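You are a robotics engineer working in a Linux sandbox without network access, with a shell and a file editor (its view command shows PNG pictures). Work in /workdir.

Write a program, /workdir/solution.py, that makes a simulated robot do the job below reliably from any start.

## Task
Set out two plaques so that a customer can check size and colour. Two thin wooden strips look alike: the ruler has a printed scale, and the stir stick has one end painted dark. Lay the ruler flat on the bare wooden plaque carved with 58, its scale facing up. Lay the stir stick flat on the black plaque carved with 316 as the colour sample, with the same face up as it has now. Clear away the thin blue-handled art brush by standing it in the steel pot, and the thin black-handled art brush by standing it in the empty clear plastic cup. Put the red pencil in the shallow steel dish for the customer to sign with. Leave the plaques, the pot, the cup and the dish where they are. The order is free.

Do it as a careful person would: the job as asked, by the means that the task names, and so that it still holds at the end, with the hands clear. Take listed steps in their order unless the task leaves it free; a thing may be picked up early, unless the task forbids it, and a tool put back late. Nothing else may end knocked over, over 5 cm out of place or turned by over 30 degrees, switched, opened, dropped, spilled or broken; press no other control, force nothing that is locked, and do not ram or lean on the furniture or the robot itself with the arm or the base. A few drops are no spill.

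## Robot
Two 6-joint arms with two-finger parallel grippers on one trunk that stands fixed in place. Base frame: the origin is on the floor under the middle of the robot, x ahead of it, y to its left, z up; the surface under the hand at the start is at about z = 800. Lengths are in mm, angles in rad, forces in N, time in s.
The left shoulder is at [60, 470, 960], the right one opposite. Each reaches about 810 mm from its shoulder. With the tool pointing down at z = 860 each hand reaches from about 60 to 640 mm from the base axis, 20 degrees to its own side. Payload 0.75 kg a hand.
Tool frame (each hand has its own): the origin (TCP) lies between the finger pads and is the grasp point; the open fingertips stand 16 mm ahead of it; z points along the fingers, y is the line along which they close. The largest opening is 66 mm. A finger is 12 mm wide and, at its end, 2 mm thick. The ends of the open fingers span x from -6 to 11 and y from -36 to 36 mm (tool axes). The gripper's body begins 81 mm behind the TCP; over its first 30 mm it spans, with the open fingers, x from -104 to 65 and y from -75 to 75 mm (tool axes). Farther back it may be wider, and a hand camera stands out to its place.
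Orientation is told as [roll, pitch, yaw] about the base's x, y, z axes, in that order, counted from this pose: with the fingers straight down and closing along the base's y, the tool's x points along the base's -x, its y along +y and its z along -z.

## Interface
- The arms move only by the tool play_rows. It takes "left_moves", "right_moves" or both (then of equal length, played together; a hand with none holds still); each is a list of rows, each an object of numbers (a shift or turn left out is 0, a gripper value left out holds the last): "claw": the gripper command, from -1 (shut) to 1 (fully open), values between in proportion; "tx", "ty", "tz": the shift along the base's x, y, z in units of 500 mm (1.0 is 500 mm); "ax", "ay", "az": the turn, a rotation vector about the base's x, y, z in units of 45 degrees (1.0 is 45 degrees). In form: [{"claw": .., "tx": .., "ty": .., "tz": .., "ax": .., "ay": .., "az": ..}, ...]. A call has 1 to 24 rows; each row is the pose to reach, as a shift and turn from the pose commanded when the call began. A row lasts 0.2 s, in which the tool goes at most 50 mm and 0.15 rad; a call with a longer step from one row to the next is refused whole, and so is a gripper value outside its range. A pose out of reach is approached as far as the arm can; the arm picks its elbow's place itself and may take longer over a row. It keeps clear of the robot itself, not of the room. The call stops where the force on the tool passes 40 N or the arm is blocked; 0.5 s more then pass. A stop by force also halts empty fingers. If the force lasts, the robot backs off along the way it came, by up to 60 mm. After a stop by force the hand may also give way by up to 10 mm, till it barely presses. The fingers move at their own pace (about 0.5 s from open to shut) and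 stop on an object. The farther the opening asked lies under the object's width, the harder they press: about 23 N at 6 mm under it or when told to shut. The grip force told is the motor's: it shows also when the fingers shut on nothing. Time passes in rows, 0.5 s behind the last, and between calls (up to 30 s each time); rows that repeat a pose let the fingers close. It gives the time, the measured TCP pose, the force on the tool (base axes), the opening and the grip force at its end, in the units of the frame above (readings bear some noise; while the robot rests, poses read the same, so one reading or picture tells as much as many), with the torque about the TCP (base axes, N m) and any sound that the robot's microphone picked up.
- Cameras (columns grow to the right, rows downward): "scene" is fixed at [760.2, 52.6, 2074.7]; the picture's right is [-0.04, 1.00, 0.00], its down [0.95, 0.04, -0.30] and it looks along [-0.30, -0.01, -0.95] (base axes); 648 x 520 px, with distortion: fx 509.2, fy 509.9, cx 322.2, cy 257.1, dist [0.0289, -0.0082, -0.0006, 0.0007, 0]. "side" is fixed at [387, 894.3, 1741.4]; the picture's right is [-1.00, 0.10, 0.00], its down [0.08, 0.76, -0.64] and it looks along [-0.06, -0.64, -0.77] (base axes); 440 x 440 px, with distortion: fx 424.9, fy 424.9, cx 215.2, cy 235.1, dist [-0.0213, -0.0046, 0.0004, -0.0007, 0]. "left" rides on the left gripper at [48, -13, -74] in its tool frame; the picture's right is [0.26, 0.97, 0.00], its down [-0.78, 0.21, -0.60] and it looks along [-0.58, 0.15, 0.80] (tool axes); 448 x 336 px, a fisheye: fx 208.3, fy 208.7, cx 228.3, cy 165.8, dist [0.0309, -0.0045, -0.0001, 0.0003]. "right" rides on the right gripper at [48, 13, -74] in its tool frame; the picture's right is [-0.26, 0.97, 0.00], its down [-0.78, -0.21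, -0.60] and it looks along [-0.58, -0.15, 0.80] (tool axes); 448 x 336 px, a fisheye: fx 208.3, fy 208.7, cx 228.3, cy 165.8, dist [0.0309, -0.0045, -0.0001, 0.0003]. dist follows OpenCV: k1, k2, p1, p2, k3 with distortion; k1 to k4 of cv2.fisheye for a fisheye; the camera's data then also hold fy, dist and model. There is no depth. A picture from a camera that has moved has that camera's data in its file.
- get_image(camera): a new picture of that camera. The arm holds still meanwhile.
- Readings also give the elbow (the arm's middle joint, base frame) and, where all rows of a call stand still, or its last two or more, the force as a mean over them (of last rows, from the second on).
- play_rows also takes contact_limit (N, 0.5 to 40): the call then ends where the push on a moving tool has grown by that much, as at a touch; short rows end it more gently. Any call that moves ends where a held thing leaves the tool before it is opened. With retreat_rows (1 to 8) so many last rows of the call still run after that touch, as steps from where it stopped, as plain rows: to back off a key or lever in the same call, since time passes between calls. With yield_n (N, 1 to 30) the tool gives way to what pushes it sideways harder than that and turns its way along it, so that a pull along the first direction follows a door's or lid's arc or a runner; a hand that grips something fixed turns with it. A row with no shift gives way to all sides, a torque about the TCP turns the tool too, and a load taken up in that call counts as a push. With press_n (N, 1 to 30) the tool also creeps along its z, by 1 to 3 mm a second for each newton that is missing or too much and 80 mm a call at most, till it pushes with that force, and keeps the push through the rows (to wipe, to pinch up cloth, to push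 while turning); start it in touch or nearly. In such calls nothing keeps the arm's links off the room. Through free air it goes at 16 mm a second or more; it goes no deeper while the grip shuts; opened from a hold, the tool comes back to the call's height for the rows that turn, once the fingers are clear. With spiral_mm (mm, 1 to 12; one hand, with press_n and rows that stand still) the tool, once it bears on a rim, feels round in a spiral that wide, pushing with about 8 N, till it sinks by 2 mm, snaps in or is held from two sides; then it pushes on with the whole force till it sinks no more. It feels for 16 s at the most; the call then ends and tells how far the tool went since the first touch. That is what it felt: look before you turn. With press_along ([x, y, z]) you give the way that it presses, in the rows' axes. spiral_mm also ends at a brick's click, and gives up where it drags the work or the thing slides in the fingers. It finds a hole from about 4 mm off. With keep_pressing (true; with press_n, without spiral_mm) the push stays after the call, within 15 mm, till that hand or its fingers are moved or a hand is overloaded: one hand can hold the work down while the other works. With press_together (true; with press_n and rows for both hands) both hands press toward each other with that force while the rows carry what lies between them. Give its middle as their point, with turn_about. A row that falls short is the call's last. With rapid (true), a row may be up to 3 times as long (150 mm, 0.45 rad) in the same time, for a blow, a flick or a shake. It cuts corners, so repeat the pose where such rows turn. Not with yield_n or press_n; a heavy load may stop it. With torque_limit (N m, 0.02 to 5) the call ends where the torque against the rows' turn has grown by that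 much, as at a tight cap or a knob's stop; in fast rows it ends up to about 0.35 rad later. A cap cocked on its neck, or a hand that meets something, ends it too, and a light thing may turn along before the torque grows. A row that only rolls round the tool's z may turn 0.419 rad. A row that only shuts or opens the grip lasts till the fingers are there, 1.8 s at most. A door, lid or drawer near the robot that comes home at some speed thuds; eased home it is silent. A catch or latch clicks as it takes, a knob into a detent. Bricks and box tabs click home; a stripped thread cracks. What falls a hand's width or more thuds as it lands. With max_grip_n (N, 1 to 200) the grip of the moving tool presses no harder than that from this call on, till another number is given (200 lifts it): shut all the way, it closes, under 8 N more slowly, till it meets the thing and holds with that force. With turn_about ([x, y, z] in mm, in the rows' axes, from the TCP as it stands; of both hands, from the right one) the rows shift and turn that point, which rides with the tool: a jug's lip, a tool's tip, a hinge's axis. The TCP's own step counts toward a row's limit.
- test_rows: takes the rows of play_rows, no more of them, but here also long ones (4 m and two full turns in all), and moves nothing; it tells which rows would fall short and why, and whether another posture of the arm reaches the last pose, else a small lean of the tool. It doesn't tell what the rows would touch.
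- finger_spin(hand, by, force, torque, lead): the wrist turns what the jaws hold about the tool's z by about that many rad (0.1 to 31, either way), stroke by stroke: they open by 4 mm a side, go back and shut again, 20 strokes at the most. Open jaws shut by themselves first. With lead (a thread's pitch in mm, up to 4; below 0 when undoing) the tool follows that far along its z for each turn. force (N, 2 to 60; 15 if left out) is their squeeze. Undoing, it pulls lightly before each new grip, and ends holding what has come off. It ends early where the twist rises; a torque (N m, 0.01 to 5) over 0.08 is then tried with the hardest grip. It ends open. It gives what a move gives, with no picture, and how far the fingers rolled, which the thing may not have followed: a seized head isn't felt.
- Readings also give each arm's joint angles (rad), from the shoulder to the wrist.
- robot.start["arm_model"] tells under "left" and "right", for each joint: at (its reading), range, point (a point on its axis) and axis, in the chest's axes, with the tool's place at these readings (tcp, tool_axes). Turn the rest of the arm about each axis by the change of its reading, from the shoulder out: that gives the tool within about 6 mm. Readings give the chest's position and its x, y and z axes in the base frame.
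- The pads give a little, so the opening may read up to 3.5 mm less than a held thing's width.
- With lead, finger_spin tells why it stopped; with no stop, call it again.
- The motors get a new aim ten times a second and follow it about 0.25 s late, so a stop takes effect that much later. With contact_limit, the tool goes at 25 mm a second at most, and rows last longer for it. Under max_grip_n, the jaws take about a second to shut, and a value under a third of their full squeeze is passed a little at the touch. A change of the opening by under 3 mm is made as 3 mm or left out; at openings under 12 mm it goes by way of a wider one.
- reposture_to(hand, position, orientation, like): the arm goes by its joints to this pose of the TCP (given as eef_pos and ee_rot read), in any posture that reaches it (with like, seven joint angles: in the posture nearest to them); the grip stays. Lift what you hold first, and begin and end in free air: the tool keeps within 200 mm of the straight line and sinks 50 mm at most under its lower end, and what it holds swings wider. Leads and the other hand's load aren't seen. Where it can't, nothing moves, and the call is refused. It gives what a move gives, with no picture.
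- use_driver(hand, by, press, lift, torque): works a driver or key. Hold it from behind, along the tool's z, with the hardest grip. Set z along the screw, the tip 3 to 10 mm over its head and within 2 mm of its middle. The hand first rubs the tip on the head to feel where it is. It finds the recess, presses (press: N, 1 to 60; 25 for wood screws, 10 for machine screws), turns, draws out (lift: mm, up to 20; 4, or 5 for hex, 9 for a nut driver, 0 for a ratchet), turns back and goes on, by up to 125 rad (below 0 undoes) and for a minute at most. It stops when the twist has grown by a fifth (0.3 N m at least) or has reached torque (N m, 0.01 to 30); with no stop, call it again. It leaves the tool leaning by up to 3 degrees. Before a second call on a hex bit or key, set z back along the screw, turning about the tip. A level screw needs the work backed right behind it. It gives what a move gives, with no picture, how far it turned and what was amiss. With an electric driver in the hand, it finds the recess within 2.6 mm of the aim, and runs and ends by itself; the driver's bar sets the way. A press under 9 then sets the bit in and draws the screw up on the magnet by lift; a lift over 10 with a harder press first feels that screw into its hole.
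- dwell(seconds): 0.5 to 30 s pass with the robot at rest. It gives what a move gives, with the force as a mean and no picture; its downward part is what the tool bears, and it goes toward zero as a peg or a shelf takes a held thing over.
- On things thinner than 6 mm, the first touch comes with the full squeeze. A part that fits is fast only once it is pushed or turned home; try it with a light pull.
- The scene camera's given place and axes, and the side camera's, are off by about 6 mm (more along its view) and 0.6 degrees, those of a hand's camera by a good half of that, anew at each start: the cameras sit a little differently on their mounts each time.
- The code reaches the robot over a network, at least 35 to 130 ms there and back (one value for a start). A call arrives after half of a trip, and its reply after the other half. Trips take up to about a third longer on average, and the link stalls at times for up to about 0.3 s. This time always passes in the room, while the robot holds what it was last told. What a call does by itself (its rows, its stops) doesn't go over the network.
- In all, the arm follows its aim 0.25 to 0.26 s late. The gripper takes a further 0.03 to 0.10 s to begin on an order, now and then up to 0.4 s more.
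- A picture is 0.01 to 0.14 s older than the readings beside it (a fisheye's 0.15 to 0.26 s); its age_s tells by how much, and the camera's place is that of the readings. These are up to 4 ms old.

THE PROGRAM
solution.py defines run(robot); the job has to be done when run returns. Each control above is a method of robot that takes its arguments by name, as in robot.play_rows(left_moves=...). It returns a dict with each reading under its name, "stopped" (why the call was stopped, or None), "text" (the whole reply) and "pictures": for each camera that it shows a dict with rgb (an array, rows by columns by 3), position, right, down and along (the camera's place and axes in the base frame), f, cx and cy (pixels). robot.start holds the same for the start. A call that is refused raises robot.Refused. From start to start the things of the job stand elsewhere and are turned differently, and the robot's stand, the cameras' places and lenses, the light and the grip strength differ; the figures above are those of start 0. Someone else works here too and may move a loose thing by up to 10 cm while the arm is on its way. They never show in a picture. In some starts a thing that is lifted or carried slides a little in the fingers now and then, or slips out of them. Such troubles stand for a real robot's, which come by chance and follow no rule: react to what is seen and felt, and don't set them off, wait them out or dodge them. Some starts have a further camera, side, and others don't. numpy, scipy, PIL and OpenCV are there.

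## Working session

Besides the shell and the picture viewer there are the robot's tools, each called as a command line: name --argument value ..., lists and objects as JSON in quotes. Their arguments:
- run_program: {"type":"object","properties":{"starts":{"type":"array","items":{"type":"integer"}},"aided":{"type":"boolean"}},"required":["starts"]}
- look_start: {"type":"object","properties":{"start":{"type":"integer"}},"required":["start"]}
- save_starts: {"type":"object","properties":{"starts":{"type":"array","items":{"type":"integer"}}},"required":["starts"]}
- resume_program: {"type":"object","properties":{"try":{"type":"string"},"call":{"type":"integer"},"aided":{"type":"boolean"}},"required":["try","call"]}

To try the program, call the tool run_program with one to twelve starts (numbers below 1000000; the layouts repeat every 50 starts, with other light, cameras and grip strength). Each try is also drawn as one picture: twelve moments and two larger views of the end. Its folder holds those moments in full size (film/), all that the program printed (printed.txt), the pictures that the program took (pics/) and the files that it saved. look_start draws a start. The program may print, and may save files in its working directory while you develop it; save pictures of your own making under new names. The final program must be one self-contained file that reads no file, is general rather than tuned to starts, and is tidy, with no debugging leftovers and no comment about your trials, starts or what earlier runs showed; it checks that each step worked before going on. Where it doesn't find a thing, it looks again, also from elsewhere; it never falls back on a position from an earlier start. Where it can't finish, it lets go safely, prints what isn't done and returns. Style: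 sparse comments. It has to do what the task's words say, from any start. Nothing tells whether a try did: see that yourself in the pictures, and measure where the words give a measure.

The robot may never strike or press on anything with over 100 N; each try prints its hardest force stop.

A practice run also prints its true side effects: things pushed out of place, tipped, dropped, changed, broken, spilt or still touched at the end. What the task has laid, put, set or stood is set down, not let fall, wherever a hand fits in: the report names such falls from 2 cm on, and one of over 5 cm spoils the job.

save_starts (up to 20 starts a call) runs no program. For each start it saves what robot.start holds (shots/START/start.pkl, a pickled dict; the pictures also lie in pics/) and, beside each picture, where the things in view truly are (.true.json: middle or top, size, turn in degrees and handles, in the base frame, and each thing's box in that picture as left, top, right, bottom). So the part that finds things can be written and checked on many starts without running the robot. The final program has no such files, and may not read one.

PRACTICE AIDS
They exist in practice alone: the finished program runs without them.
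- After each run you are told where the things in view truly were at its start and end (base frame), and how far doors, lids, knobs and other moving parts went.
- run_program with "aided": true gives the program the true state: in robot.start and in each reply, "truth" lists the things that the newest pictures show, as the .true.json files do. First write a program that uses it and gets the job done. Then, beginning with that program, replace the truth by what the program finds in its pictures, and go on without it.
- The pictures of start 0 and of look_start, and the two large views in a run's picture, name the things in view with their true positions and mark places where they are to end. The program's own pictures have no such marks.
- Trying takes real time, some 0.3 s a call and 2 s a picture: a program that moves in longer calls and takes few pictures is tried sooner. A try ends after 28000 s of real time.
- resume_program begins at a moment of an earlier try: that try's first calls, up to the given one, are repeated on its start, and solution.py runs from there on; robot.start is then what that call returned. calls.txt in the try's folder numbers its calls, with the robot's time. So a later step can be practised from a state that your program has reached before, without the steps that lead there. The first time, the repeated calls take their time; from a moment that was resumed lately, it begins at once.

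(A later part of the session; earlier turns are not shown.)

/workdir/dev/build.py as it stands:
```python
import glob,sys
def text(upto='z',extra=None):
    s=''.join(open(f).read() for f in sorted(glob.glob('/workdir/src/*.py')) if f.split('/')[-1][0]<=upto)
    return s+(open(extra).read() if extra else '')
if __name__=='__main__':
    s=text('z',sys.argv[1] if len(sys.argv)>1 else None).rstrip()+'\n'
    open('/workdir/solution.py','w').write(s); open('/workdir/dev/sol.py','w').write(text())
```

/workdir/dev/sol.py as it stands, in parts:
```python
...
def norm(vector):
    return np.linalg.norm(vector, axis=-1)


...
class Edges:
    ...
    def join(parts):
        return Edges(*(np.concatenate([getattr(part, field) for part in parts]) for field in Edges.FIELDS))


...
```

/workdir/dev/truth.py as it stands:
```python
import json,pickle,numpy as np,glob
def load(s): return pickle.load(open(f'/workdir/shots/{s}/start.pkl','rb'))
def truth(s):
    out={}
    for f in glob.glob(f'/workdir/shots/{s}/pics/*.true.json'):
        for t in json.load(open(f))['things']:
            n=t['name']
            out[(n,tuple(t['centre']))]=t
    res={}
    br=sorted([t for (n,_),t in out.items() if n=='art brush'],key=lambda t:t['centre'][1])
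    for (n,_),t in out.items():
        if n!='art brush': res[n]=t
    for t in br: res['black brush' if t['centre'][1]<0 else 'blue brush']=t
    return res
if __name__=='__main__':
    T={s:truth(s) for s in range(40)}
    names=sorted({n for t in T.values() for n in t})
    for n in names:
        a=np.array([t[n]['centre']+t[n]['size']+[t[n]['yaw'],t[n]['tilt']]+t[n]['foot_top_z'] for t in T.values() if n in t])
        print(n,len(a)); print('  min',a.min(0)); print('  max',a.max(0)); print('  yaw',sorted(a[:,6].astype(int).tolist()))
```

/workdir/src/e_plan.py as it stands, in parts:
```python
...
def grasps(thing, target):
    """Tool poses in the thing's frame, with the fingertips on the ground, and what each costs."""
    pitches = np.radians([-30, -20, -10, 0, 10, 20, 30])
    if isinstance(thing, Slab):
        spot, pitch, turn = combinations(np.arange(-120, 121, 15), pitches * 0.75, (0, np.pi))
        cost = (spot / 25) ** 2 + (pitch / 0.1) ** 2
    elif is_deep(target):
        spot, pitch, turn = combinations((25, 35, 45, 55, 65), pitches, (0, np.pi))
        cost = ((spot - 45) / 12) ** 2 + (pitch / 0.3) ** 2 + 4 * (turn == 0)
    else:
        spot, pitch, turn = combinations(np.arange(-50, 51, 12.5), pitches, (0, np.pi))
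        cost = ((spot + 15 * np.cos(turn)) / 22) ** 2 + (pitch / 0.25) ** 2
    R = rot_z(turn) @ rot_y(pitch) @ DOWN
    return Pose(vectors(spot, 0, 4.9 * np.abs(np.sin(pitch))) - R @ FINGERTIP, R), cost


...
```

```bash
cd /workdir; cat src/b_things.py; cat dev/m.py
```

```text
# ---------------------------------------------------------------- the things and their outlines

# Colour mixes in which a thing is darker than the table.
WARM, COLD, RED, GREY = np.array([[-0.6, 0, 1], [1, 0, -0.4], [-0.2, 1, 0], [0.25, 0.25, 0.25]])
FLAT = Pose(TABLE * UP, np.eye(3))


class Edges:
    """Points on an outline, with its direction, the way out of the thing and the mix that shows it.

    An edge is a SIDE or an END against the table, a MARK within the thing, FAINT or against ANY ground.
    """

    FIELDS = ("point", "along", "out", "mix", "kind")
    SIDE, END, MARK, FAINT, ANY = range(5)

    def __init__(self, point, along, out, mix, kind=SIDE):
        count = len(point)
        self.point, self.along, self.out, self.mix = (np.broadcast_to(v, (count, 3)) for v in (point, along, out, mix))
        self.kind = np.broadcast_to(kind, count).copy()

    def __getitem__(self, chosen):
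        return Edges(*(getattr(self, field)[chosen] for field in self.FIELDS))

    @staticmethod
    def join(parts):
        return Edges(*(np.concatenate([getattr(part, field) for part in parts]) for field in Edges.FIELDS))


class Thing:
    """Its x is its long axis and its origin is at its foot; seat is its height and tilt where it lies."""

    faint = False

    def __init__(self, name):
        self.name = name
        self.pose = None
        self.seat = FLAT
        self.settled = False


class Slab(Thing):
    def __init__(self, name, length, width, height, jagged=0):
        super().__init__(name)
        self.length, self.width, self.height, self.jagged = length, width, height, jagged

    def edges(self, view):
        eye, x, y = view.pose.p, self.pose.R[:, 0], self.pose.R[:, 1]
        sides = [(x, y, self.length - 2 * self.jagged, self.width, Edges.SIDE)]
        if not self.jagged:
            sides.append((y, x, self.width, self.length, Edges.END))
        parts = []
        for (along, across, length, width, kind), sign in itertools.product(sides, (-1, 1)):
            middle = self.pose.p + sign * across * width / 2
            if (eye - middle) @ across * sign < 0:
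                middle = middle + self.height * self.pose.R[:, 2]
            spots = np.linspace(5 - length / 2, length / 2 - 5, int(length / 6))
            parts.append(Edges(middle + np.outer(spots, along), along, sign * across, WARM, kind))
        return Edges.join(parts)

    def distance(self, points):
        half = np.array([self.length, self.width, self.height]) / 2
        beyond = np.abs(self.pose.local(points) - half * UP) - half
        return norm(np.maximum(beyond, 0)) + np.minimum(beyond.max(-1), 0)

    def crossing(self, eye, rays):
        eye, rays = self.pose.local(eye), rays @ self.pose.R
        reach = (np.linspace(0, self.height, 3) - eye[2]) / np.minimum(rays[:, 2:], -0.01)
        spots = np.abs(eye[:2] + reach[..., None] * rays[:, None, :2])
        return np.where((spots < np.array([self.length, self.width]) / 2 + 1.5).all(-1), reach, np.inf).min(1)

    def balls(self):
        x, y = combinations(np.linspace(-0.5, 0.5, 21) * (self.length - 4), np.array([-0.5, 0.5]) * (self.width - 4))
        return vectors(x, y, self.height / 2), np.full(len(x), self.height / 2)

    def holds(self, thing):
        return self.spans(self.pose.local(thing.pose.place(thing.balls()[0])))

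    def spans(self, points):
        return (np.abs(points[..., :2]) < [self.length / 2 - 8, self.width / 2 - 2]).all((-1, -2))

    def resting_poses(self, thing):
        """The ways, in its own frame, in which a strip can lie wholly on this plaque."""
        x, y, yaw = combinations(np.linspace(-40, 40, 9), np.linspace(-48, 48, 25), np.radians(np.linspace(-16, 16, 17)))
        poses = Pose(vectors(x, y, self.height), rot_z(yaw))
        return poses[self.spans(poses.place(thing.balls()[0]))]


class Rod(Thing):
    """profile: (place, radius) pairs; plain: spans of even colour; rings: (place, way out) where one ends."""

    def __init__(self, name, profile, plain, rings):
        super().__init__(name)
        self.spots, self.radii = np.array(profile, float).T
        self.plain, self.rings = plain, rings
        self.length = self.spots[-1] - self.spots[0]
        self.width = self.height = 2 * self.radii.max()

    def radius(self, spot):
        return np.interp(spot, self.spots, self.radii)

    def axis(self, spots):
        return self.pose.place(np.outer(spots, [1, 0, 0]) + UP * self.height / 2)

    def edges(self, view):
        eye, x, parts = view.pose.p, self.pose.R[:, 0], []
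        for start, end, mix in self.plain:
            spots = np.linspace(start, end, max(7, int((end - start) / 6)))
            middle = self.axis(spots)
            across = unit(np.cross(x, middle - eye))
            blur = 1.3 * norm(middle - eye) / view.focal[0]
            radius = (self.radius(spots) ** 4 + blur ** 4) ** 0.25
            for out in (across, -across):
                parts.append(Edges(middle + out * radius[:, None], x, out, mix))
        for spot, sign, mix in self.rings:
            middle = self.axis([spot])[0]
            across = unit(np.cross(x, middle - eye))
            points = middle + np.outer([-0.35, 0, 0.35], across) * self.radius(spot) + np.cross(x, across) * self.radius(spot) * 0.85
            parts.append(Edges(points, across * 0.2, sign * x, mix, Edges.END if spot == self.spots[0] else Edges.MARK))
        return Edges.join(parts)

    def distance(self, points):
        local = self.pose.local(points) - UP * self.height / 2
        spot = np.clip(local[..., 0], self.spots[0], self.spots[-1])
        local[..., 0] -= spot
        return norm(local) - self.radius(spot)

    def crossing(self, eye, rays):
        spots = np.arange(self.spots[0], self.spots[-1], 3.0)
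        return first_hit(eye, rays, self.axis(spots), self.radius(spots) + 2)

    def balls(self):
        spots = np.linspace(self.spots[0], self.spots[-1], 21)
        return vectors(spots, 0, self.height / 2), self.radius(spots)


class Vessel(Thing):
    def __init__(self, name, foot, rim, height, clear=False):
        super().__init__(name)
        self.foot, self.rim, self.height, self.faint = foot, rim, height, clear
        self.length = self.width = 2 * rim

    def edges(self, view):
        parts = []
        for radius, height in [(self.rim, self.height)] + [(self.foot, 0)] * self.faint:
            angles = np.linspace(0, 2 * np.pi, int(radius * 1.1), endpoint=False)
            out = np.column_stack([np.cos(angles), np.sin(angles), 0 * angles])
            ring = Edges(self.pose.p + radius * out + height * UP, np.cross(UP, out), out, GREY, Edges.FAINT if self.faint else Edges.SIDE)
            parts.append(ring[unit(view.pose.p - ring.point)[:, 2] > 0.35])
        return Edges.join(parts)

    def distance(self, points):
        local = np.asarray(points) - self.pose.p
        beside = vectors(norm(local[..., :2]) - self.foot, local[..., 2])
        wall = np.array([self.rim - self.foot, self.height])
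        return norm(beside - np.clip(beside @ wall / (wall @ wall), 0, 1)[..., None] * wall)

    def crossing(self, eye, rays):
        shares = np.linspace(0, 1, 12)
        reach = (TABLE + self.height * shares - eye[2]) / np.minimum(rays[:, 2:], -0.01)
        radial = norm(eye[:2] + reach[..., None] * rays[:, None, :2] - self.pose.p[:2])
        return np.where((radial < self.foot + (self.rim - self.foot) * shares + 1.5) & (reach > 0), reach, np.inf).min(1)

    def holds(self, thing):
        return norm(thing.pose.place(thing.balls()[0])[:, :2] - self.pose.p[:2]).min() < self.foot - 5

    def resting_poses(self, thing):
        """The ways, in its own frame, in which a rod can lean on this vessel's rim."""
        heading, skew, inset = combinations(np.radians(np.arange(0, 360, 2)), np.linspace(-0.6, 0.6, 9), (3, 14, 28))
        foot = rot_z(heading + skew)[..., 0] * (inset - self.foot)[:, None] + 4 * UP
        way = unit(rot_z(heading) @ np.array([self.rim - 4, 0, self.height + 3]) - foot)
        R = rot_z(np.arctan2(way[:, 1], way[:, 0])) @ rot_y(-np.arcsin(way[:, 2]))
        return Pose(foot + R @ np.array([thing.length / 2, 0, -thing.height / 2]), R)


class Border(Thing):
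    """An edge of the table, which lies on its +y side."""

    height = 0
    length = 0

    def edges(self, view):
        spots = np.arange(-self.length / 2, self.length / 2, 9.0)
        edges = Edges(self.pose.place(np.outer(spots, [1, 0, 0])), self.pose.R[:, 0], self.pose.R[:, 1], GREY)
        return edges[np.full(len(spots), self.pose.local(view.pose.p)[1] > 0)]

    def crossing(self, eye, rays):
        reach = (TABLE - eye[2]) / np.minimum(rays[:, 2], -0.01)
        return np.where(self.pose.local(eye + reach[:, None] * rays)[:, 1] < 1.5, reach, np.inf)


def make_things():
    brush = [(-112, 1.1), (-82, 2.2), (-42, 3.2), (-2, 4.0), (23, 4.4), (38, 4.2), (51, 3.3), (82.5, 2.8), (90, 3.6), (100, 2.6), (112, 0.9)]
    pencil = [(-88.5, 3.5), (72.5, 3.5), (88.5, 0.6)]

    def art_brush(name, mix):
        return Rod(name, brush, [(-104, 48, mix), (86, 106, WARM)], [(-112, -1, mix), (51, 1, mix), (82.5, -1, WARM)])

    things = [
        Slab("ruler", 312, 34, 3), Slab("stir stick", 300, 27, 4),
        Slab("bare plaque", 399, 130, 19, jagged=32), Slab("black plaque", 399, 130, 19, jagged=32),
        art_brush("blue brush", COLD), art_brush("black brush", GREY),
        Rod("pencil", pencil, [(-58, 70, WARM)], [(-64, -1, RED), (72.5, 1, RED)]),
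        Vessel("pot", 40, 40, 105), Vessel("cup", 35, 46.5, 85, clear=True), Vessel("dish", 64, 74.5, 41),
        Border("near edge"), Border("side edge")]
    return {thing.name: thing for thing in things}


def finger_edges(opening):
    """The outline of both fingertips as the hand's camera sees it, in the tool frame."""
    parts = []
    for sign in (-1, 1):
        corners = (np.array([[15, 15.55, -15], [8.6, 2.75, 16], [8.3, 0.2, 16.3], [-1.16, 0.2, 16.3], [-13.9, 3.6, -20]])
                   + [0, opening / 2, 0]) * [1, sign, 1]
        for start, end, count, out in ((0, 1, 8, [1, sign, 0.5]), (2, 3, 4, [0, -sign, 0]), (3, 4, 8, [0, -sign, 0])):
            a, b = corners[start], corners[end]
            points = a + np.outer(np.linspace(0.15, 0.85, count), b - a)
            parts.append(Edges(points, unit(b - a), unit(np.array(out, float)), GREY))
    return Edges.join(parts)


def finger_mask(view, tool, opening):
    """Pixels that the fingers may cover."""
    mask = np.zeros(view.rgb.shape[:2], np.uint8)
    for sign in (-1, 1):
        hull = np.array([[8.6, 0, 16.3], [-1.2, 0, 16.3], [8.6, 3, 16], [15, 16, -15], [21, 28, -32], [27, 45, -45],
                         [24, 60, -70], [-14, 3, -20], [-26, 5, -55], [-30, 5, -80], [20, 0, -50], [0, 50, -90]])
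        pixels = view.project(tool.place((hull + [0, opening / 2, 0]) * [1, sign, 1]))
        cv2.fillConvexPoly(mask, cv2.convexHull(pixels.round().astype(np.int32)), 1)
    return cv2.dilate(mask, np.ones((9, 9), np.uint8)) > 0


import pickle,sys,cv2,numpy as np
st,calls,ims=pickle.load(open('/workdir/runs/'+sys.argv[1]+'/calls.pkl','rb')); out=[]
W=int(sys.argv[2])
for a in sys.argv[3:]:
    raw=a.endswith('r'); i=int(a.rstrip('r'))
    im=list(calls[i-1][2]['pictures'].values())[0]['rgb'][...,::-1] if raw or i not in ims else cv2.imdecode(ims[i],1)
    im=cv2.resize(im,(W,W*3//4),interpolation=cv2.INTER_AREA if im.shape[1]>W else cv2.INTER_CUBIC); cv2.putText(im,a,(4,16),0,.6,(0,255,255),2); out.append(im)
n=max(1,1344//W); out+=[out[0]*0]*(-len(out)%n)
cv2.imwrite('/workdir/view/h.png',np.vstack([np.hstack(out[i:i+n]) for i in range(0,len(out),n)]))
```

```bash
cd /workdir; ls runs/014_start52 runs/015_start52; awk '/PICK black brush/{f=1} f{print; n++} n>24{exit}' runs/015_start59/log.txt | cut -c1-240; echo; awk '/PICK black brush/{f=1} f{print; n++} n>20{exit}' runs/014_start59/log.txt | cut -c1-240
```

```text
runs/014_start52:
calls.pkl
calls.txt
film
film.png
log.txt
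moves.pkl
pics
printed.txt
solution.py

runs/015_start52:
calls.pkl
calls.txt
film
film.png
log.txt
pics
printed.txt
solution.py
[101] PICK black brush>cup right cost 1 spot 45 pitch 0 flip 1 goal [-44.6  11.9 101. ]
[102]  move r  [ 316. -318.  916.] err [0.5 0.9 1.2] [-0.1 -0.   0.2] F [0.9, 1.8, 7.8] o 27.7 t 172.0
[103] look right all:70/76 blackbr:44/45 e:5/6 cup:4/9 nearedg:12/12 sideedg:10/10  dr [ 0.7 -0.2  0.3][ 0.1 -0.   0.2]
[104]  move r  [ 317. -317.  851.] err [ 0.  -1.7  0.4] [-0.2  0.2 -0.2] F [2.5, -0.7, 7.5] o 27.7 t 174.2
[105]  move r  [ 317. -317.  827.] err [-1.1  1.8 -0.7] [-0.1 -0.2 -0.3] F [2.8, 0.5, 7.4] o 27.7 t 175.5
[106]  move r  [ 317. -317.  827.] err [-1.6 -0.5 -1.2] [-0.2  0.4  0.3] F [-3.3, -0.7, 2.9] o 27.7 t 176.4
[107]  move r  [ 317. -317.  827.] err [ 0.7 -0.   0.6] [ 0.4 -0.2 -0.1] F [8.8, 5.9, -7.3] o 27.7 t 177.4
[108] look right all:74/78 blackbr:56/59 e:8/9 nearedg:6/6 sideedg:12/12  dr [-0.2  0.   0.6][ 0.1  0.  -0. ]
[109]  move r  [ 317. -318.  818.] err [1.2 0.2 1. ] [ 0.1 -0.1  0.2] F [1.6, -0.1, 7.1] o 27.7 t 179.3
[110]  press [326.5, -314.6, 815.8] [0.6, -0.9, 17.0] 28.1 180.7
[111]  press [326.4, -314.6, 815.8] [-2.0, -0.4, 9.1] 27.9 182.0
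[111]  touched [1.7 0.5 0.1]
[112]  press [324.5, -315.5, 815.6] [-0.5, -1.2, 6.0] 6.8 183.4
[112]  jaws 0 -> 6.8 32.9 [ 316.7 -318.1  816.2] 
[113]  move r  [ 317. -318.  851.] err [0.8 1.4 1.1] [-0.  -0.1 -0.1] F [0.5, -0.7, -12.3] o 6.8 t 185.4
[114] look right all:24/24 blackbr:16/16 e:3/3 nearedg:7/7 sideedg:1/1  dr [-0.1 -0.   0.1][-0.  0. -0.] grip [-0.2 -0.  -0.1][ 0.9  0.  -0.1] est-true [-9.4 -2.6 -0.5] tilt -0/2 yaw 123/123.0
[114] DELIVER black brush>cup right cost 1 spot 45 pitch -0 flip 1 goal [-44.6  11.9 101. ]
[116]  move r  [ 305. -155. 1047.] err [ 1.3 -0.6  0.8] [-0.1 -0.3 -0.7] F [-16.3, -10.1, -5.2] o 6.3 t 192.4
[117] look right all:7/23 blackbr:0/16 e:0/3 nearedg:7/7  dr [ 0.2  0.1 -0.1][ 0.  -0.  -0.1] grip [-0.2 -0.  -0.1][ 0.9  0.  -0.1] est-true [ 16.5 -10.2  17.4] tilt 54/89 yaw 164/-177.0
[117] SETBACK the black brush has shifted in the fingers
[118]  move r  [ 310. -147. 1105.] err [ 0.6  0.3 -1.4] [ 0.2 -0.2  0.4] F [-17.4, -12.5, -7.6] o 6.3 t 194.8
[119]  move r  [ 317. -318.  851.] err [ 0.2 -0.8  0. ] [ 0.   0.6 -0.1] F [12.4, 7.9, -5.4] o 6.7 t 199.7
[120]  move r  [ 317. -318.  830.] err [-0.8  0.7  1.2] [ 0.2 -0.4  0.2] F [3.2, 0.2, 7.7] o 6.7 t 200.9
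[121]  move r  [ 317. -318.  819.] err [ 1.  -0.6  0.4] [ 0.2 -0.  -0.1] F [1.2, 3.5, 7.6] o 6.7 t 201.9
[121] SEAT black brush 800.0 [0. 0. 0.]

[110] PICK black brush>cup right cost 1 spot 45 pitch 0 flip 1 goal [-44.6  11.9 101. ]
[111]  move r  [ 316. -318.  916.] err [-5.3 -2.7  2.1] [-0.3  0.   0.2] F [0.0, 1.2, 7.9] o 27.7 t 174.5
[112] look right all:56/59 blackbr:31/32 e:5/6 cup:3/5 nearedg:12/12 sideedg:10/10  dr [ 0.9 -0.9 -0.5][ 0.  -0.1  0.2]
[113]  move r  [ 317. -318.  851.] err [-1.7 -2.7  1.4] [-0.3 -0.  -0.3] F [2.5, -1.2, 7.9] o 27.7 t 176.7
[114]  move r  [ 317. -318.  827.] err [-1.  -0.8  0.2] [ 0.1  0.  -0.4] F [2.9, 2.0, 7.3] o 27.7 t 177.8
[115] look right all:60/62 blackbr:42/44 e:4/6 nearedg:6/6 sideedg:12/12  dr [-0.4  0.1  1. ][ 0.1 -0.   0. ]
[116]  move r  [ 317. -318.  818.] err [ 0.2 -0.3 -0.3] [ 0.  -0.3  0.2] F [0.9, 0.7, 6.6] o 27.7 t 179.2
[117]  press [325.3, -315.6, 815.8] [-1.3, 0.3, 14.6] 28.3 180.6
[118]  press [325.0, -315.6, 815.8] [-0.2, -0.3, 9.2] 27.9 181.9
[118]  touched [ 0.2 -0.3 -0.1]
[119]  press [322.6, -317.1, 816.0] [-2.3, -3.6, 6.2] 6.8 183.3
[119]  jaws 0 -> 6.8 32.8 [ 314.5 -319.9  816.4] 
[120]  move r  [ 315. -320.  851.] err [ 0.2  0.2 -2.7] [-0.6  0.7  0. ] F [0.3, -0.6, -11.7] o 6.8 t 185.1
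[121] look right all:24/24 blackbr:16/16 e:3/3 nearedg:7/7 sideedg:1/1  dr [ 0.1  0.1 -0.1][ 0.   0.  -0.1] grip [-0.3 -0.1 -0.3][ 2.   0.6 -0.3] est-true [-10.2  -2.6  -1.3] tilt 1/1 yaw 123/124.0
[121] DELIVER black brush>cup right cost 1 spot 45 pitch -1 flip 1 goal [-44.6  11.9 101. ]
[123]  move r  [ 304. -155. 1047.] err [ 5.   7.5 -6.3] [ 0.1  0.6 -2.3] F [-16.5, -11.1, -4.6] o 6.8 t 191.9
[124] look right all:27/27 blackbr:16/16 e:3/3 cup:2/2 nearedg:9/9  dr [-0.1 -0.5  0. ][-0.1 -0.   0. ] grip [-0.4 -0.1 -0.4][ 1.7  0.7 -0.2] est-true [-9.1 -2.6  0.4] tilt 55/54 yaw 162/163.0
[125] look scene all:214/224 barepla:42/48 blackpl:45/45 pot:17/17 cup:8/10 dish:29/31 nearedg:45/45 sideedg:28/28 
[126]  move r  [ 304. -154. 1047.] err [ 0.9  1.3 -2. ] [-0.1  0.4  0.3] F [2.0, 1.4, -7.4] o 6.8 t 193.5
[127]  move r  [ 313. -157.  985.] err [-2.3 -2.8  3.8] [ 0.1 -0.1  0.2] F [1.4, 1.5, 5.9] o 6.8 t 195.5
[128]  move r  [ 313. -157.  985.] err [ 1.2 -0.5 -0.8] [-0.  -0.4 -0. ] F [-14.7, -9.5, -0.6] o 6.8 t 196.5
```

```bash
cd /workdir; python - <<'E'
import pickle,numpy as np
np.set_printoptions(linewidth=200,suppress=True,precision=1)
for run,idx in (('015_start59',(115,116)),('014_start59',(122,123)),('015_start60',(85,86)),('015_start52',(117,118))):
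    st,calls,ims=pickle.load(open(f'runs/{run}/calls.pkl','rb'))
    for i in idx:
        n,k,r=calls[i-1]; h='left' if 'left_moves' in k else 'right'
        rows=k[h+'_moves']; print(run,i,len(rows),{a:b for a,b in k.items() if 'moves' not in a}, r[h+'_eef_pos'],r[h+'_opening'],r[h+'_grip_force'],r['clock'],[(x['centre'],x['yaw'],x['tilt']) for x in r['truth'] if x['name']=='art brush' and x['centre'][2]>830])
        A=np.array([[x[c] for c in('tx','ty','tz','ax','ay','az')] for x in rows])*[500,500,500,45,45,45]
        print(' z',A[:,2].round()); print(' claw',[x.get('claw') for x in rows if 'claw' in x])
E
diff <(sed -n '/^class Arm/,/^# -------.* the job/p' runs/014_start59/solution.py) <(sed -n '/^class Arm/,/^# -------.* the job/p' runs/015_start59/solution.py) | head -150
```

```text
015_start59 115 24 {} [313.2, -167.6, 1049.3] 6.3 32.8 191.1 [([504.0, -26.0, 899.0], -11.0, 56), ([308.0, -170.0, 990.0], 137.0, 81)]
 z [ 19.  39.  59.  78.  98. 117. 137. 156. 176. 195. 194. 193. 192. 191. 190. 190. 190. 189. 189. 190. 190. 190. 190. 190.]
 claw []
015_start59 116 4 {} [313.4, -152.7, 1049.1] 6.3 33.1 192.4 [([504.0, -26.0, 899.0], -11.0, 56), ([303.0, -149.0, 990.0], -177.0, 89)]
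 z [ 0. -0. -0. -0.]
 claw []
014_start59 122 24 {} [316.7, -153.4, 1042.8] 6.8 32.9 190.8 [([503.0, -26.0, 899.0], -10.0, 56), ([333.0, -160.0, 1002.0], 158.0, 50)]
 z [ 20.  40.  60.  80.  99. 119. 139. 159. 179. 199. 197. 195. 194. 192. 191. 190. 190. 189. 189. 188. 188. 188. 188. 187.]
 claw []
014_start59 123 3 {} [316.7, -144.6, 1042.3] 6.8 32.8 191.9 [([503.0, -26.0, 899.0], -10.0, 56), ([331.0, -149.0, 1000.0], 163.0, 54)]
 z [-0. -0. -0.]
 claw []
015_start60 85 24 {} [421.7, -62.8, 1074.7] 7.0 27.5 128.3 [([422.0, -75.0, 1023.0], 169.0, 90)]
 z [ 19.  38.  56.  75.  94. 113. 131. 150. 169. 188. 207. 225. 222. 219. 217. 215. 215. 214. 214. 215. 215. 216. 217. 218.]
 claw []
015_start60 86 4 {} [436.5, -96.1, 1074.5] 7.0 28.1 129.7 [([437.0, -115.0, 1025.0], 102.0, 98)]
 z [1. 1. 1. 1.]
 claw []
015_start52 117 24 {} [475.1, -73.9, 1047.9] 5.5 31.9 177.2 [([477.0, -47.0, 1000.0], -73.0, 55)]
 z [ 19.  38.  57.  76.  95. 114. 133. 152. 167. 187. 205. 203. 201. 199. 197. 196. 195. 195. 194. 194. 195. 195. 196. 197.]
 claw []
015_start52 118 12 {} [550.8, -125.1, 1071.2] 5.3 32.0 180.2 [([562.0, -122.0, 1022.0], -23.0, 84)]
 z [ 2.  3.  5.  8. 10. 13. 16. 19. 22. 26. 26. 26.]
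 claw []
5a6
>         self.way = np.zeros(6)
7,12d7
<         self.start_anew()
< 
<     def start_anew(self):
<         self.aim = self.command = self.world.joints(self.hand)
<         self.sag, self.way = np.zeros(6), np.zeros(6)
<         self.crept = False
27,30c22,26
<     def friction(self, joints):
<         """How far each joint trails its command; the shoulder's friction grows with its load."""
<         reach = norm((skeleton(self.hand, joints)[1] - shoulder(self.hand))[:2])
<         return np.radians([0.17, 0.22 + 0.0015 * reach, 0.35, 0.15, 0.2, 0.2])
---
>     def command_for(self, joints):
>         """Each joint trails its command the way it last went, and the shoulder gives under the arm's weight."""
>         load = norm((skeleton(self.hand, joints)[1] - shoulder(self.hand))[:2]) / 400
>         friction = np.array([0.16, 0.35 + 0.65 * load, 0.36, 0.13, 0.16, 0.16])
>         return joints + np.radians(self.way * friction - [0, 1.4 * load, 0, 0, 0, 0])
32a29
>         """Plays joint angles as rows; the first stands for the pose commanded so far."""
34,39c31,34
<         self.crept |= bool(push)
<         for first in range(0, len(commands), 24):
<             start, rows = tool_at(self.hand, self.command), []
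<             for joints in commands[first:first + 24]:
<                 twist = start.twist_to(tool_at(self.hand, joints)) / np.repeat([500, np.pi / 4], 3)
<                 rows.append(dict(zip(("tx", "ty", "tz", "ax", "ay", "az"), twist.tolist())))
---
>         tools = tool_at(self.hand, np.array(commands))
>         for first in range(0, len(commands) - 1, 24):
>             twists = [tools[first].twist_to(tool) / ROW_UNITS for tool in tools[first + 1:first + 25]]
>             rows = [dict(zip(("tx", "ty", "tz", "ax", "ay", "az"), twist.tolist())) for twist in twists]
46d40
<             self.command = joints
49,50d42
<             if stopped:
<                 self.start_anew()
59,60c51,52
<         stops = [self.command]
<         self.aim = self.aim if push else self.world.joints(self.hand)
---
>         joints = self.world.joints(self.hand)
>         stops = [self.command_for(joints)]
63,72c55,61
<             self.way = np.where(np.abs(aim - self.aim) > 0.003, np.sign(aim - self.aim), self.way)
<             self.aim = aim
<             stops.append(aim + self.sag + self.way * self.friction(aim))
<         self.play(np.vstack([sweep(self.hand, stops, step, step / 330), stops[-1]]), opening, push)
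<         miss = self.aim - self.world.joints(self.hand)
<         if not self.crept:
<             self.sag = self.sag + miss
<         elif not push:
<             # Pushing has moved the robot's own command on by this much.
<             self.command, self.crept = self.command - miss, False
---
>             self.way = np.where(np.abs(aim - joints) > 0.003, np.sign(aim - joints), self.way)
>             stops.append(self.command_for(aim))
>             joints = aim
>         self.play([stops[0], *sweep(self.hand, stops, step, step / 330), stops[-1]], opening, push)
> 
>     def stay(self, rows, opening=None, push=0):
>         self.play([self.world.joints(self.hand)] * (rows + 1), opening, push)
91c80
<             self.play([self.command] * 4, push=LIGHT_PUSH)
---
>             self.stay(4, push=LIGHT_PUSH)
96c85,92
<         self.play([self.command] * 3, opening, push)
---
>         self.stay(3, opening, push)
> 
>     def grip(self):
>         """Shuts the jaws; the fingertips may catch on the table on the way, which halts them."""
>         for _ in range(3):
>             with contextlib.suppress(Setback):
>                 return self.set_opening(0, BARE_TOUCH)
>         raise Setback(f"the {self.hand} fingers do not shut")
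```

```bash
cd /workdir; cat > dev/piv3.py <<'E'
import sys,re,pickle,numpy as np
from scipy.spatial.transform import Rotation as Ro
DOWN=np.diag([-1.,1,-1])
# true motion of the held thing's middle in the read tool frame, call to call
for d in sys.argv[1:]:
    try: st,calls,ims=pickle.load(open(d+'/calls.pkl','rb'))
    except Exception: continue
    last={}; out=[]; n_carry=0
    for i,(n,k,r) in enumerate(calls,1):
        if n!='play_rows' or 'truth' not in r: continue
        h='left' if 'left_moves' in k else 'right'
        if r[h+'_grip_force']<5 or r[h+'_opening']<2: last.pop(h,None); continue
        p=np.array(r[h+'_eef_pos']); R=Ro.from_euler('xyz',r[h+'_ee_rot']).as_matrix()@DOWN
        c=[x for x in r['truth'] if x['name'] in('ruler','stir stick','art brush','pencil')]
        if h in last: c=[x for x in c if x['name']==last[h][0]]
        if not c: continue
        x=min(c,key=lambda x:np.linalg.norm(x['centre']-p)); loc=(np.array(x['centre'])-p)@R
        if np.linalg.norm(loc)>130: continue
        if h in last:
            dl=loc-last[h][1]; do=r[h+'_opening']-last[h][2]
            if abs(do)>0.35 or np.linalg.norm(dl)>16: out.append(f"{x['name'][:5]}@{i} d{dl.round()} o{last[h][2]}>{r[h+'_opening']}")
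        last[h]=(x['name'],loc,r[h+'_opening'])
    if out: print(d[5:],'; '.join(out)[:330])
E
python dev/piv3.py runs/00[89]_* runs/01[0-2]_* runs/01[45]_* | cut -c1-250
```

```text
008_start18 art b@114 d[  7.  -9. -18.] o7.0>7.0; art b@139 d[ -3. -14. -10.] o7.0>7.0
008_start8 penci@70 d[-1.  0.  1.] o6.0>5.5
010_start17 penci@79 d[ 4. -0.  3.] o6.0>5.6
011_start23 art b@117 d[-4. 18.  9.] o7.0>7.0
012_start26 penci@72 d[ 0. -0. -0.] o6.2>5.6
012_start31 penci@64 d[ 2. -0.  7.] o5.9>5.4
014_start50 ruler@18 d[-0.  1.  3.] o32.7>31.9
014_start57 penci@67 d[0. 0. 2.] o6.1>5.3
014_start59 art b@92 d[-13. -12.   2.] o6.8>6.8
015_start51 penci@87 d[-4.  4.  0.] o6.2>5.8
015_start52 art b@117 d[ 8. -6. 22.] o7.0>5.5
015_start59 art b@89 d[-11. -11.   2.] o6.8>6.7; art b@115 d[ 1. -2. 32.] o6.8>6.3; art b@119 d[ -7.   0. -21.] o6.3>6.7
015_start60 art b@85 d[ 7.  1. 30.] o7.0>7.0; art b@89 d[ -9.  -1. -16.] o7.0>7.0
```

```bash
cd /workdir; export OMP_NUM_THREADS=1; python dev/m.py 015_start52 448 116 119 120r && cp view/h.png view/a.png; python dev/m.py 015_start59 448 114 117 117r && cp view/h.png view/b.png; python dev/m.py 015_start60 448 84 87 110 && cp view/h.png view/c.png; python -c "
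import cv2,numpy as np
cv2.imwrite('view/h.png',np.vstack([cv2.imread(f'view/{x}.png') for x in 'abc']))"
```

```text
(no output)
```

View /workdir/view/h.png

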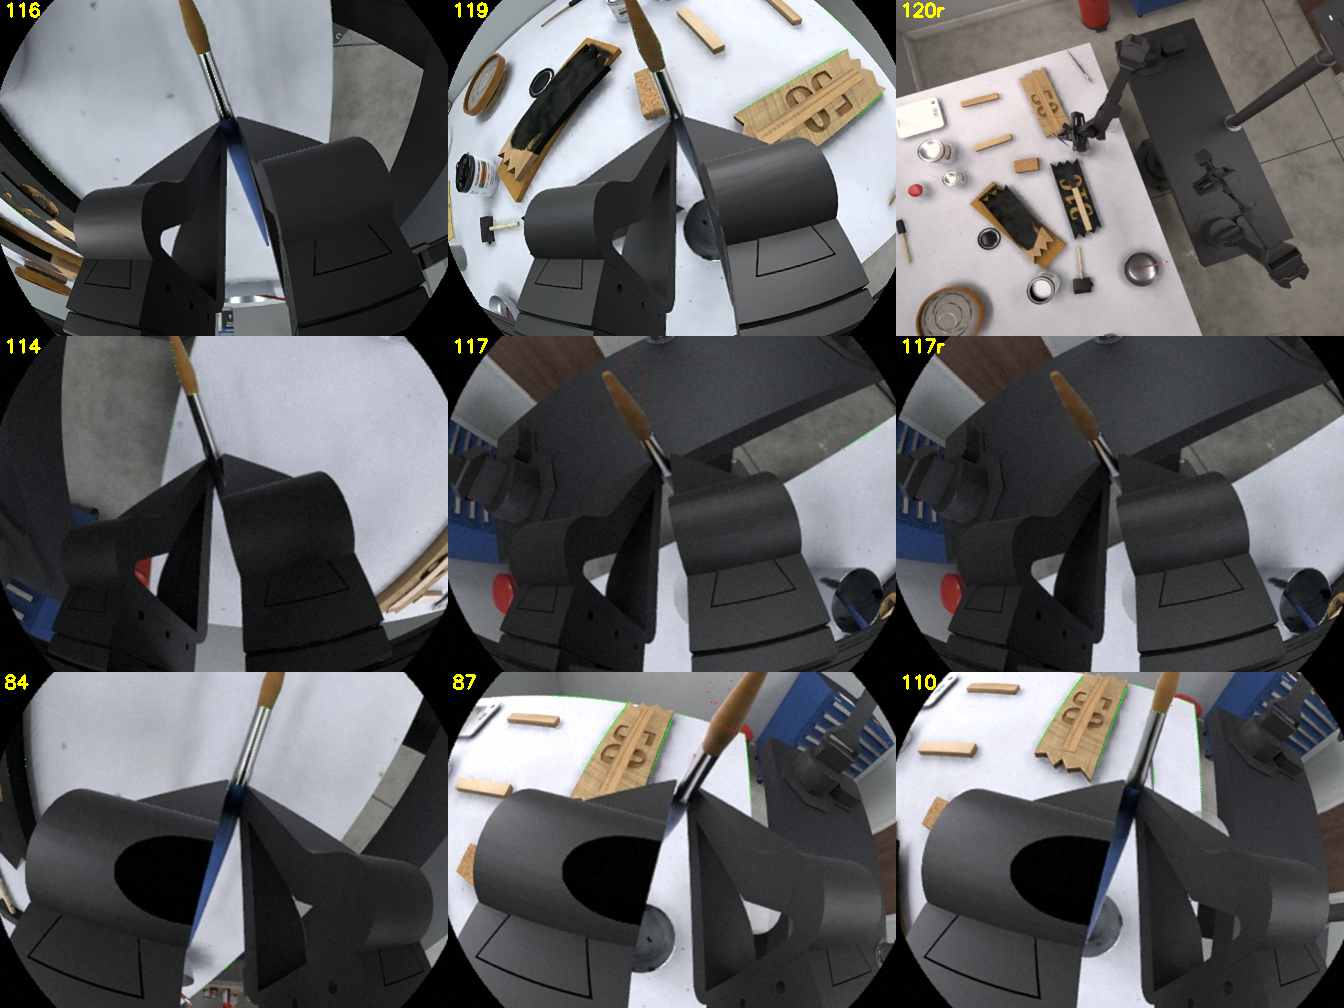

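```bash
cd /workdir; cat dev/tplan.py; cat dev/load2.py dev/snap2.py dev/held.py; sed -n 1,233p src/a_geometry.py | grep -n -A32 "^def arm_balls"
```

```text
from tw import *
from truth import load
def truth_world(s):
    T=truth(s); w=World({})
    for h in SIDE: w.moved(h,PARKED[h]); w.openings[h]=66
    for n,t in w.things.items():
        if TN.get(n,n) in T: tt=T[TN.get(n,n)]; w.put(t,[*tt['centre'][:2],0 if n in TN else np.radians(tt['yaw'])])
    return w
def show(p):
    if not p: return 'NONE'
    g=p.grasp; tip=g.place(FINGERTIP); pitch=np.degrees(np.arcsin(g.R[0,2])); o=f"{p.hand[0]}{p.cost:.0f} s{tip[0]:.0f} p{pitch:.0f} f{int(g.R[0,0]>0)}"
    if isinstance(p.target,Slab) and not p.drag: o+=f" @{p.goal.p[0]:.0f},{p.goal.p[1]:.0f},{np.degrees(np.arcsin(abs(p.goal.R[2,1]))):.0f}"
    if p.drag: return o+f' DRAG{p.entry.round()}'
    if p.target.name=='table': o+=f" R{p.target.pose.p[0]:.0f},{p.target.pose.p[1]:.0f}"
    return o
if __name__=='__main__':
  for s in map(int,sys.argv[1:]) if len(sys.argv)>1 else range(40):
    w=truth_world(s); pl=Planner(w); top=TopView(View(load(s)['pictures']['scene'])); o=[]; t0=time.time()
    x=top.GRID[...,0]; b=top.border(0); top.bare=(x>(b[0][0] if b else 250))&(np.abs(top.GRID[...,1])<600)
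    for n,tn in TARGETS.items():
        th=w.things[n]; p=pl.plan(th,w.things[tn],top); t=show(p)
        if p and p.target.name=='table':
            th.pose=p.target.pose; p=pl.plan(th,w.things[tn],top); t+=' > '+show(p)
        if p: th.pose=p.target.pose@p.goal; th.settled=True
        o.append(t)
    print(s,' | '.join(o),f'{time.time()-t0:.1f}s')
import pickle,glob
from sol import *
def world(s):
    Q=lambda p:p and Pose(*p)
    w=World({h:Q(p) for h,p in s['mounts'].items()}); w.x,w.P=s['x'].copy(),s['P'].copy(); w.openings=dict(s['openings'])
    w.readings={h:Q(p) for h,p in s['readings'].items()}; w.grips={h:Q(p) for h,p in s['grips'].items()}
    w.held={h:n and w.things[n] for h,n in s['held'].items()}
    for n,(p,seat,settled,L) in s['things'].items():
        t=w.things[n]; t.pose,t.seat,t.settled=Q(p),Q(seat),settled
        if isinstance(t,Border): t.length=L
    return w
def snaps(pattern='*'):
    for f in sorted(glob.glob(f'/workdir/runs/{pattern}/snap2.pkl')):
        for s in pickle.load(open(f,'rb')): yield f.split('/')[-2],s
"""Replays runs with their own solution.py and stores the world before each look."""
import pickle,sys,os,importlib.util,numpy as np
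for run in sys.argv[1:]:
    d='/workdir/runs/'+run
    spec=importlib.util.spec_from_file_location('solution',d+'/solution.py'); S=importlib.util.module_from_spec(spec); sys.modules['solution']=S; spec.loader.exec_module(S)
    st,calls,_=pickle.load(open(d+'/calls.pkl','rb')); out=[]
    class R:
        start=st; i=0
        class Refused(Exception): pass
        def __getattr__(s,n):
            def f(**k):
                m,kk,r=calls[R.i]
                if m!=n: raise KeyError('diverged')
                R.i+=1; return r
            return f
    old=S.World.look
    P=lambda p:p and (p.p.copy(),p.R.copy())
    def look(w,cam,v):
        out.append(dict(call=R.i,cam=cam,pic=calls[R.i-1][2]['pictures'][cam],truth=calls[R.i-1][2].get('truth'),x=w.x.copy(),P=w.P.copy(),openings=dict(w.openings),held={h:t and t.name for h,t in w.held.items()},
          things={t.name:(P(t.pose),P(t.seat),t.settled,t.length) for t in w.things.values()},**{k:{h:P(p) for h,p in getattr(w,k).items()} for k in ('readings','grips','mounts')}))
        return old(w,cam,v)
    S.World.look=look
    os.chdir('/workdir/runs/replay'); S.run(R()); pickle.dump(out,open(d+'/snap2.pkl','wb')); print(run,len(out),R.i,len(calls))
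import sys
from load2 import *
np.set_printoptions(linewidth=200,precision=1,suppress=True)
rows=[]
for run,s in snaps():
    h=s['cam']
    if not s['held'].get(h): continue
    w=world(s); t=w.held[h]; g0=w.x[w.at[h,'grip']].copy()
    r=w.look(h,View(s['pic'])); m,e=r[t.name],r[t.name,'ends']; g=w.x[w.at[h,'grip']]
    T=[x for x in s['truth'] if x['name']==('art brush' if 'brush' in t.name else t.name)]
    x=min(T,key=lambda x:norm(np.array(x['centre'])-t.pose.p),default=None)
    dt=np.degrees(abs(np.arcsin(t.pose.R[2,0])))-x['tilt'] if x and 'brush' in t.name and x['tilt']>30 else np.nan
    rows.append((t.name,m.found/max(m.expected,1),e.found/max(e.expected,1e-9) if e.expected>=3 else np.nan,dt))
    if m.refutes(.7,1) or e.refutes(.4,3) or abs(dt)>3.5 or abs(g-g0)[0]>3 or abs(g-g0)[4]>.05: print(run,s['call'],t.name,f'{m.found:.0f}/{m.expected:.0f} e {e.found:.0f}/{e.expected:.0f} dtilt {dt:.1f}',(g-g0)[:3],np.degrees(g-g0)[3:])
for n in sorted({r[0] for r in rows}):
    a=np.array([r[1:] for r in rows if r[0]==n]); print(n,len(a),np.nanmean(a,0).round(2).tolist(),np.nanstd(a[:,2]))
219:def arm_balls(hand, joints, opening):
220-    """The middles and radii of balls that cover the gripper and the forearm."""
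221-    elbow, wrist, tool = skeleton(hand, joints)
222-    balls = gripper_balls(opening)
223-    fore = wrist[..., None, :] + np.linspace(0, 1, 9)[:, None] * (elbow - wrist)[..., None, :]
224-    return np.concatenate([tool.place(balls[:, :3]), fore], -2), np.r_[balls[:, 3], [42] * 9]
225-
226-
227-def first_hit(eye, rays, middles, radii):
228-    """How far each ray runs before it meets one of the balls."""
229-    along = rays @ (middles - eye).T
230-    hit = (dots(middles - eye, middles - eye) - along ** 2 < radii ** 2) & (along > 0)
231-    return np.where(hit, along, np.inf).min(1)
232-
233-
```

```bash
cd /workdir/dev; export OMP_NUM_THREADS=1; (python tplan.py > /tmp/plan_old.txt 2>&1 &) ; sleep 3; cd /workdir; sed -i 's/combinations((25, 35, 45, 55, 65), pitches, (0, np.pi))/combinations((8, 18, 28, 38, 50), pitches, (0, np.pi))/; s|cost = ((spot - 45) / 12) \*\* 2 + (pitch / 0.3) \*\* 2 + 4 \* (turn == 0)|cost = ((spot - 18) / 8) ** 2 + (pitch / 0.3) ** 2 + 4 * (turn == 0)|' src/e_plan.py; cd dev; python build.py trace.py; python tplan.py > /tmp/plan_new.txt 2>&1; sleep 5; paste -d'#' <(awk -F'|' '{print substr($1,1,2), $4 "|" $5}' /tmp/plan_old.txt) <(awk -F'|' '{print $4 "|" $5}' /tmp/plan_new.txt) | cut -c1-200
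```

```text
0   l2 s45 p0 f1 | r1 s45 p0 f1 0.4s# l2 s18 p-10 f1 | r1 s18 p0 f1 0.4s
1   l4 s45 p10 f1 | r1 s45 p0 f1 0.4s# l4 s18 p0 f1 | r1 s18 p0 f1 0.4s
2   l12 s-12 p0 f0 R350,40 > r2 s45 p-10 f1 | r1 s45 p0 f1 0.8s# l12 s-12 p0 f0 R350,40 > r2 s18 p-10 f1 | r1 s18 p0 f1 0.9s
3   l6 s45 p10 f1 | r1 s45 p0 f1 0.3s# l7 s18 p0 f0 | r1 s18 p0 f1 0.4s
4   l11 s-12 p0 f0 R290,40 > r1 s45 p0 f1 | r1 s45 p0 f1 0.7s# l12 s-12 p0 f0 R290,10 > r1 s18 p0 f1 | r1 s18 p0 f1 0.9s
5   l11 s-12 p0 f0 R290,40 > r1 s45 p0 f1 | r1 s45 p0 f1 1.2s# l14 s18 p10 f0 | r1 s18 p0 f1 0.5s
6   r5 s55 p-20 f1 | r1 s45 p0 f1 0.3s# r6 s18 p-30 f1 | r1 s18 p0 f1 0.3s
7   l11 s25 p10 f1 | r1 s45 p0 f1 0.6s# l14 s18 p10 f1 | r1 s18 p0 f1 0.6s
8   l13 s35 p20 f1 | r1 s45 p-10 f1 0.7s# l14 s18 p10 f1 | r1 s18 p-10 f1 0.7s
9   l3 s45 p0 f1 | r1 s45 p0 f1 0.4s# l2 s18 p0 f1 | r1 s18 p0 f1 0.4s
10  l2 s45 p0 f1 | r1 s45 p0 f1 0.3s# l2 s18 p0 f1 | r1 s18 p0 f1 0.4s
11  l5 s45 p10 f1 | r1 s45 p0 f1 0.4s# l4 s18 p0 f1 | r1 s18 p0 f1 0.4s
12  l4 s45 p10 f1 | r1 s45 p0 f1 0.4s# l4 s18 p0 f1 | r1 s18 p-10 f1 0.4s
13  l13 s-12 p0 f0 R320,40 > r1 s45 p0 f1 | r1 s45 p0 f1 0.6s# l13 s-12 p0 f0 R320,10 > r1 s18 p0 f1 | r1 s18 p0 f1 0.7s
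14  l2 s45 p0 f1 | r2 s45 p0 f1 0.6s# l2 s18 p-10 f1 | r2 s18 p0 f1 0.4s
15  l14 s35 p20 f1 | r1 s45 p0 f1 0.6s# l14 s18 p10 f1 | r1 s18 p0 f1 0.6s
16  l10 s45 p10 f1 | r2 s45 p-10 f1 0.5s# l10 s18 p0 f1 | r2 s18 p0 f1 0.4s
17  l2 s45 p10 f1 | r1 s45 p0 f1 0.4s# l2 s18 p0 f1 | r1 s18 p0 f1 0.3s
18  l12 s-12 p0 f0 R320,40 > r1 s45 p0 f1 | r1 s45 p0 f1 0.5s# l12 s-12 p0 f0 R320,10 > r1 s18 p0 f1 | r1 s18 p0 f1 0.5s
19  l12 s-12 p0 f0 R350,40 > r2 s45 p-10 f1 | r1 s45 p-10 f1 0.8s# l12 s-12 p0 f0 R350,40 > r2 s18 p-10 f1 | r1 s18 p-10 f1 0.9s
20  l12 s-12 p0 f0 R320,40 > r1 s45 p0 f1 | r1 s45 p0 f1 0.8s# l12 s-12 p0 f0 R320,10 > r1 s18 p0 f1 | r1 s18 p-10 f1 0.8s
21  l3 s45 p10 f1 | r2 s45 p0 f1 0.4s# l3 s18 p0 f1 | r1 s18 p0 f1 0.4s
22  l4 s45 p10 f1 | r1 s45 p0 f1 0.5s# l4 s18 p0 f1 | r1 s18 p0 f1 0.5s
23  l6 s35 p10 f1 | r1 s45 p-10 f1 0.5s# l7 s28 p10 f1 | r1 s18 p-10 f1 0.5s
24  l12 s-12 p0 f0 R350,40 > r1 s45 p-10 f1 | r1 s45 p0 f1 0.5s# l12 s-12 p0 f0 R350,40 > r1 s18 p-10 f1 | r1 s18 p0 f1 0.4s
25  l12 s-12 p0 f0 R350,40 > r2 s45 p-10 f1 | r1 s45 p0 f1 0.8s# l12 s-12 p0 f0 R350,40 > r2 s18 p-10 f1 | r1 s18 p0 f1 0.9s
26  l12 s-12 p0 f0 R350,40 > r2 s45 p-10 f1 | r1 s45 p0 f1 1.1s# l12 s-12 p0 f0 R350,40 > r2 s18 p-10 f1 | r1 s18 p0 f1 1.2s
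27  l2 s45 p0 f1 | r1 s45 p0 f1 0.3s# l2 s18 p0 f1 | r1 s18 p0 f1 0.3s
28  l4 s45 p10 f1 | r2 s45 p-20 f1 0.6s# l3 s18 p0 f1 | r2 s18 p-10 f1 0.5s
29  l1 s45 p0 f1 | r1 s45 p0 f1 0.3s# l2 s18 p-10 f1 | r1 s18 p0 f1 0.3s
30  l12 s-12 p0 f0 R350,40 > r1 s45 p-10 f1 | r1 s45 p0 f1 1.0s# l12 s-12 p0 f0 R350,40 > r1 s18 p-10 f1 | r1 s18 p0 f1 1.1s
31  r14 s65 p-30 f0 | r1 s45 p0 f1 0.5s# l12 s-12 p0 f0 R320,10 > r1 s18 p-10 f1 | r1 s18 p0 f1 0.6s
32  l12 s-12 p0 f0 R320,40 > r1 s45 p0 f1 | r1 s45 p0 f1 1.1s# l12 s-12 p0 f0 R290,10 > r1 s18 p0 f1 | r1 s18 p0 f1 1.2s
33  r3 s45 p-20 f1 | r1 s45 p0 f1 0.6s# r4 s18 p-30 f1 | r1 s18 p0 f1 0.6s
34  l13 s12 p10 f1 R320,40 > r1 s45 p0 f1 | r1 s45 p0 f1 0.6s# l13 s-12 p0 f0 R290,10 > r1 s18 p-10 f1 | r1 s18 p0 f1 0.6s
35  l8 s35 p10 f1 | r1 s45 p0 f1 0.5s# l9 s28 p10 f1 | r1 s18 p0 f1 0.4s
36  l12 s-12 p0 f0 R350,40 > r2 s45 p-10 f1 | r1 s45 p0 f1 0.8s# l12 s-12 p0 f0 R350,40 > r2 s18 p-10 f1 | r1 s18 p0 f1 0.9s
37  l6 s35 p10 f1 | r1 s45 p0 f1 0.4s# l7 s28 p10 f1 | r1 s18 p0 f1 0.4s
38  l12 s-12 p0 f0 R320,40 > r1 s45 p0 f1 | r1 s45 p0 f1 0.6s# l12 s-12 p0 f0 R290,10 > r1 s18 p-10 f1 | r1 s18 p0 f1 0.7s
39  r7 s55 p-30 f1 | r1 s45 p0 f1 0.6s# l15 s18 p10 f1 | r1 s18 p0 f1 0.6s
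```

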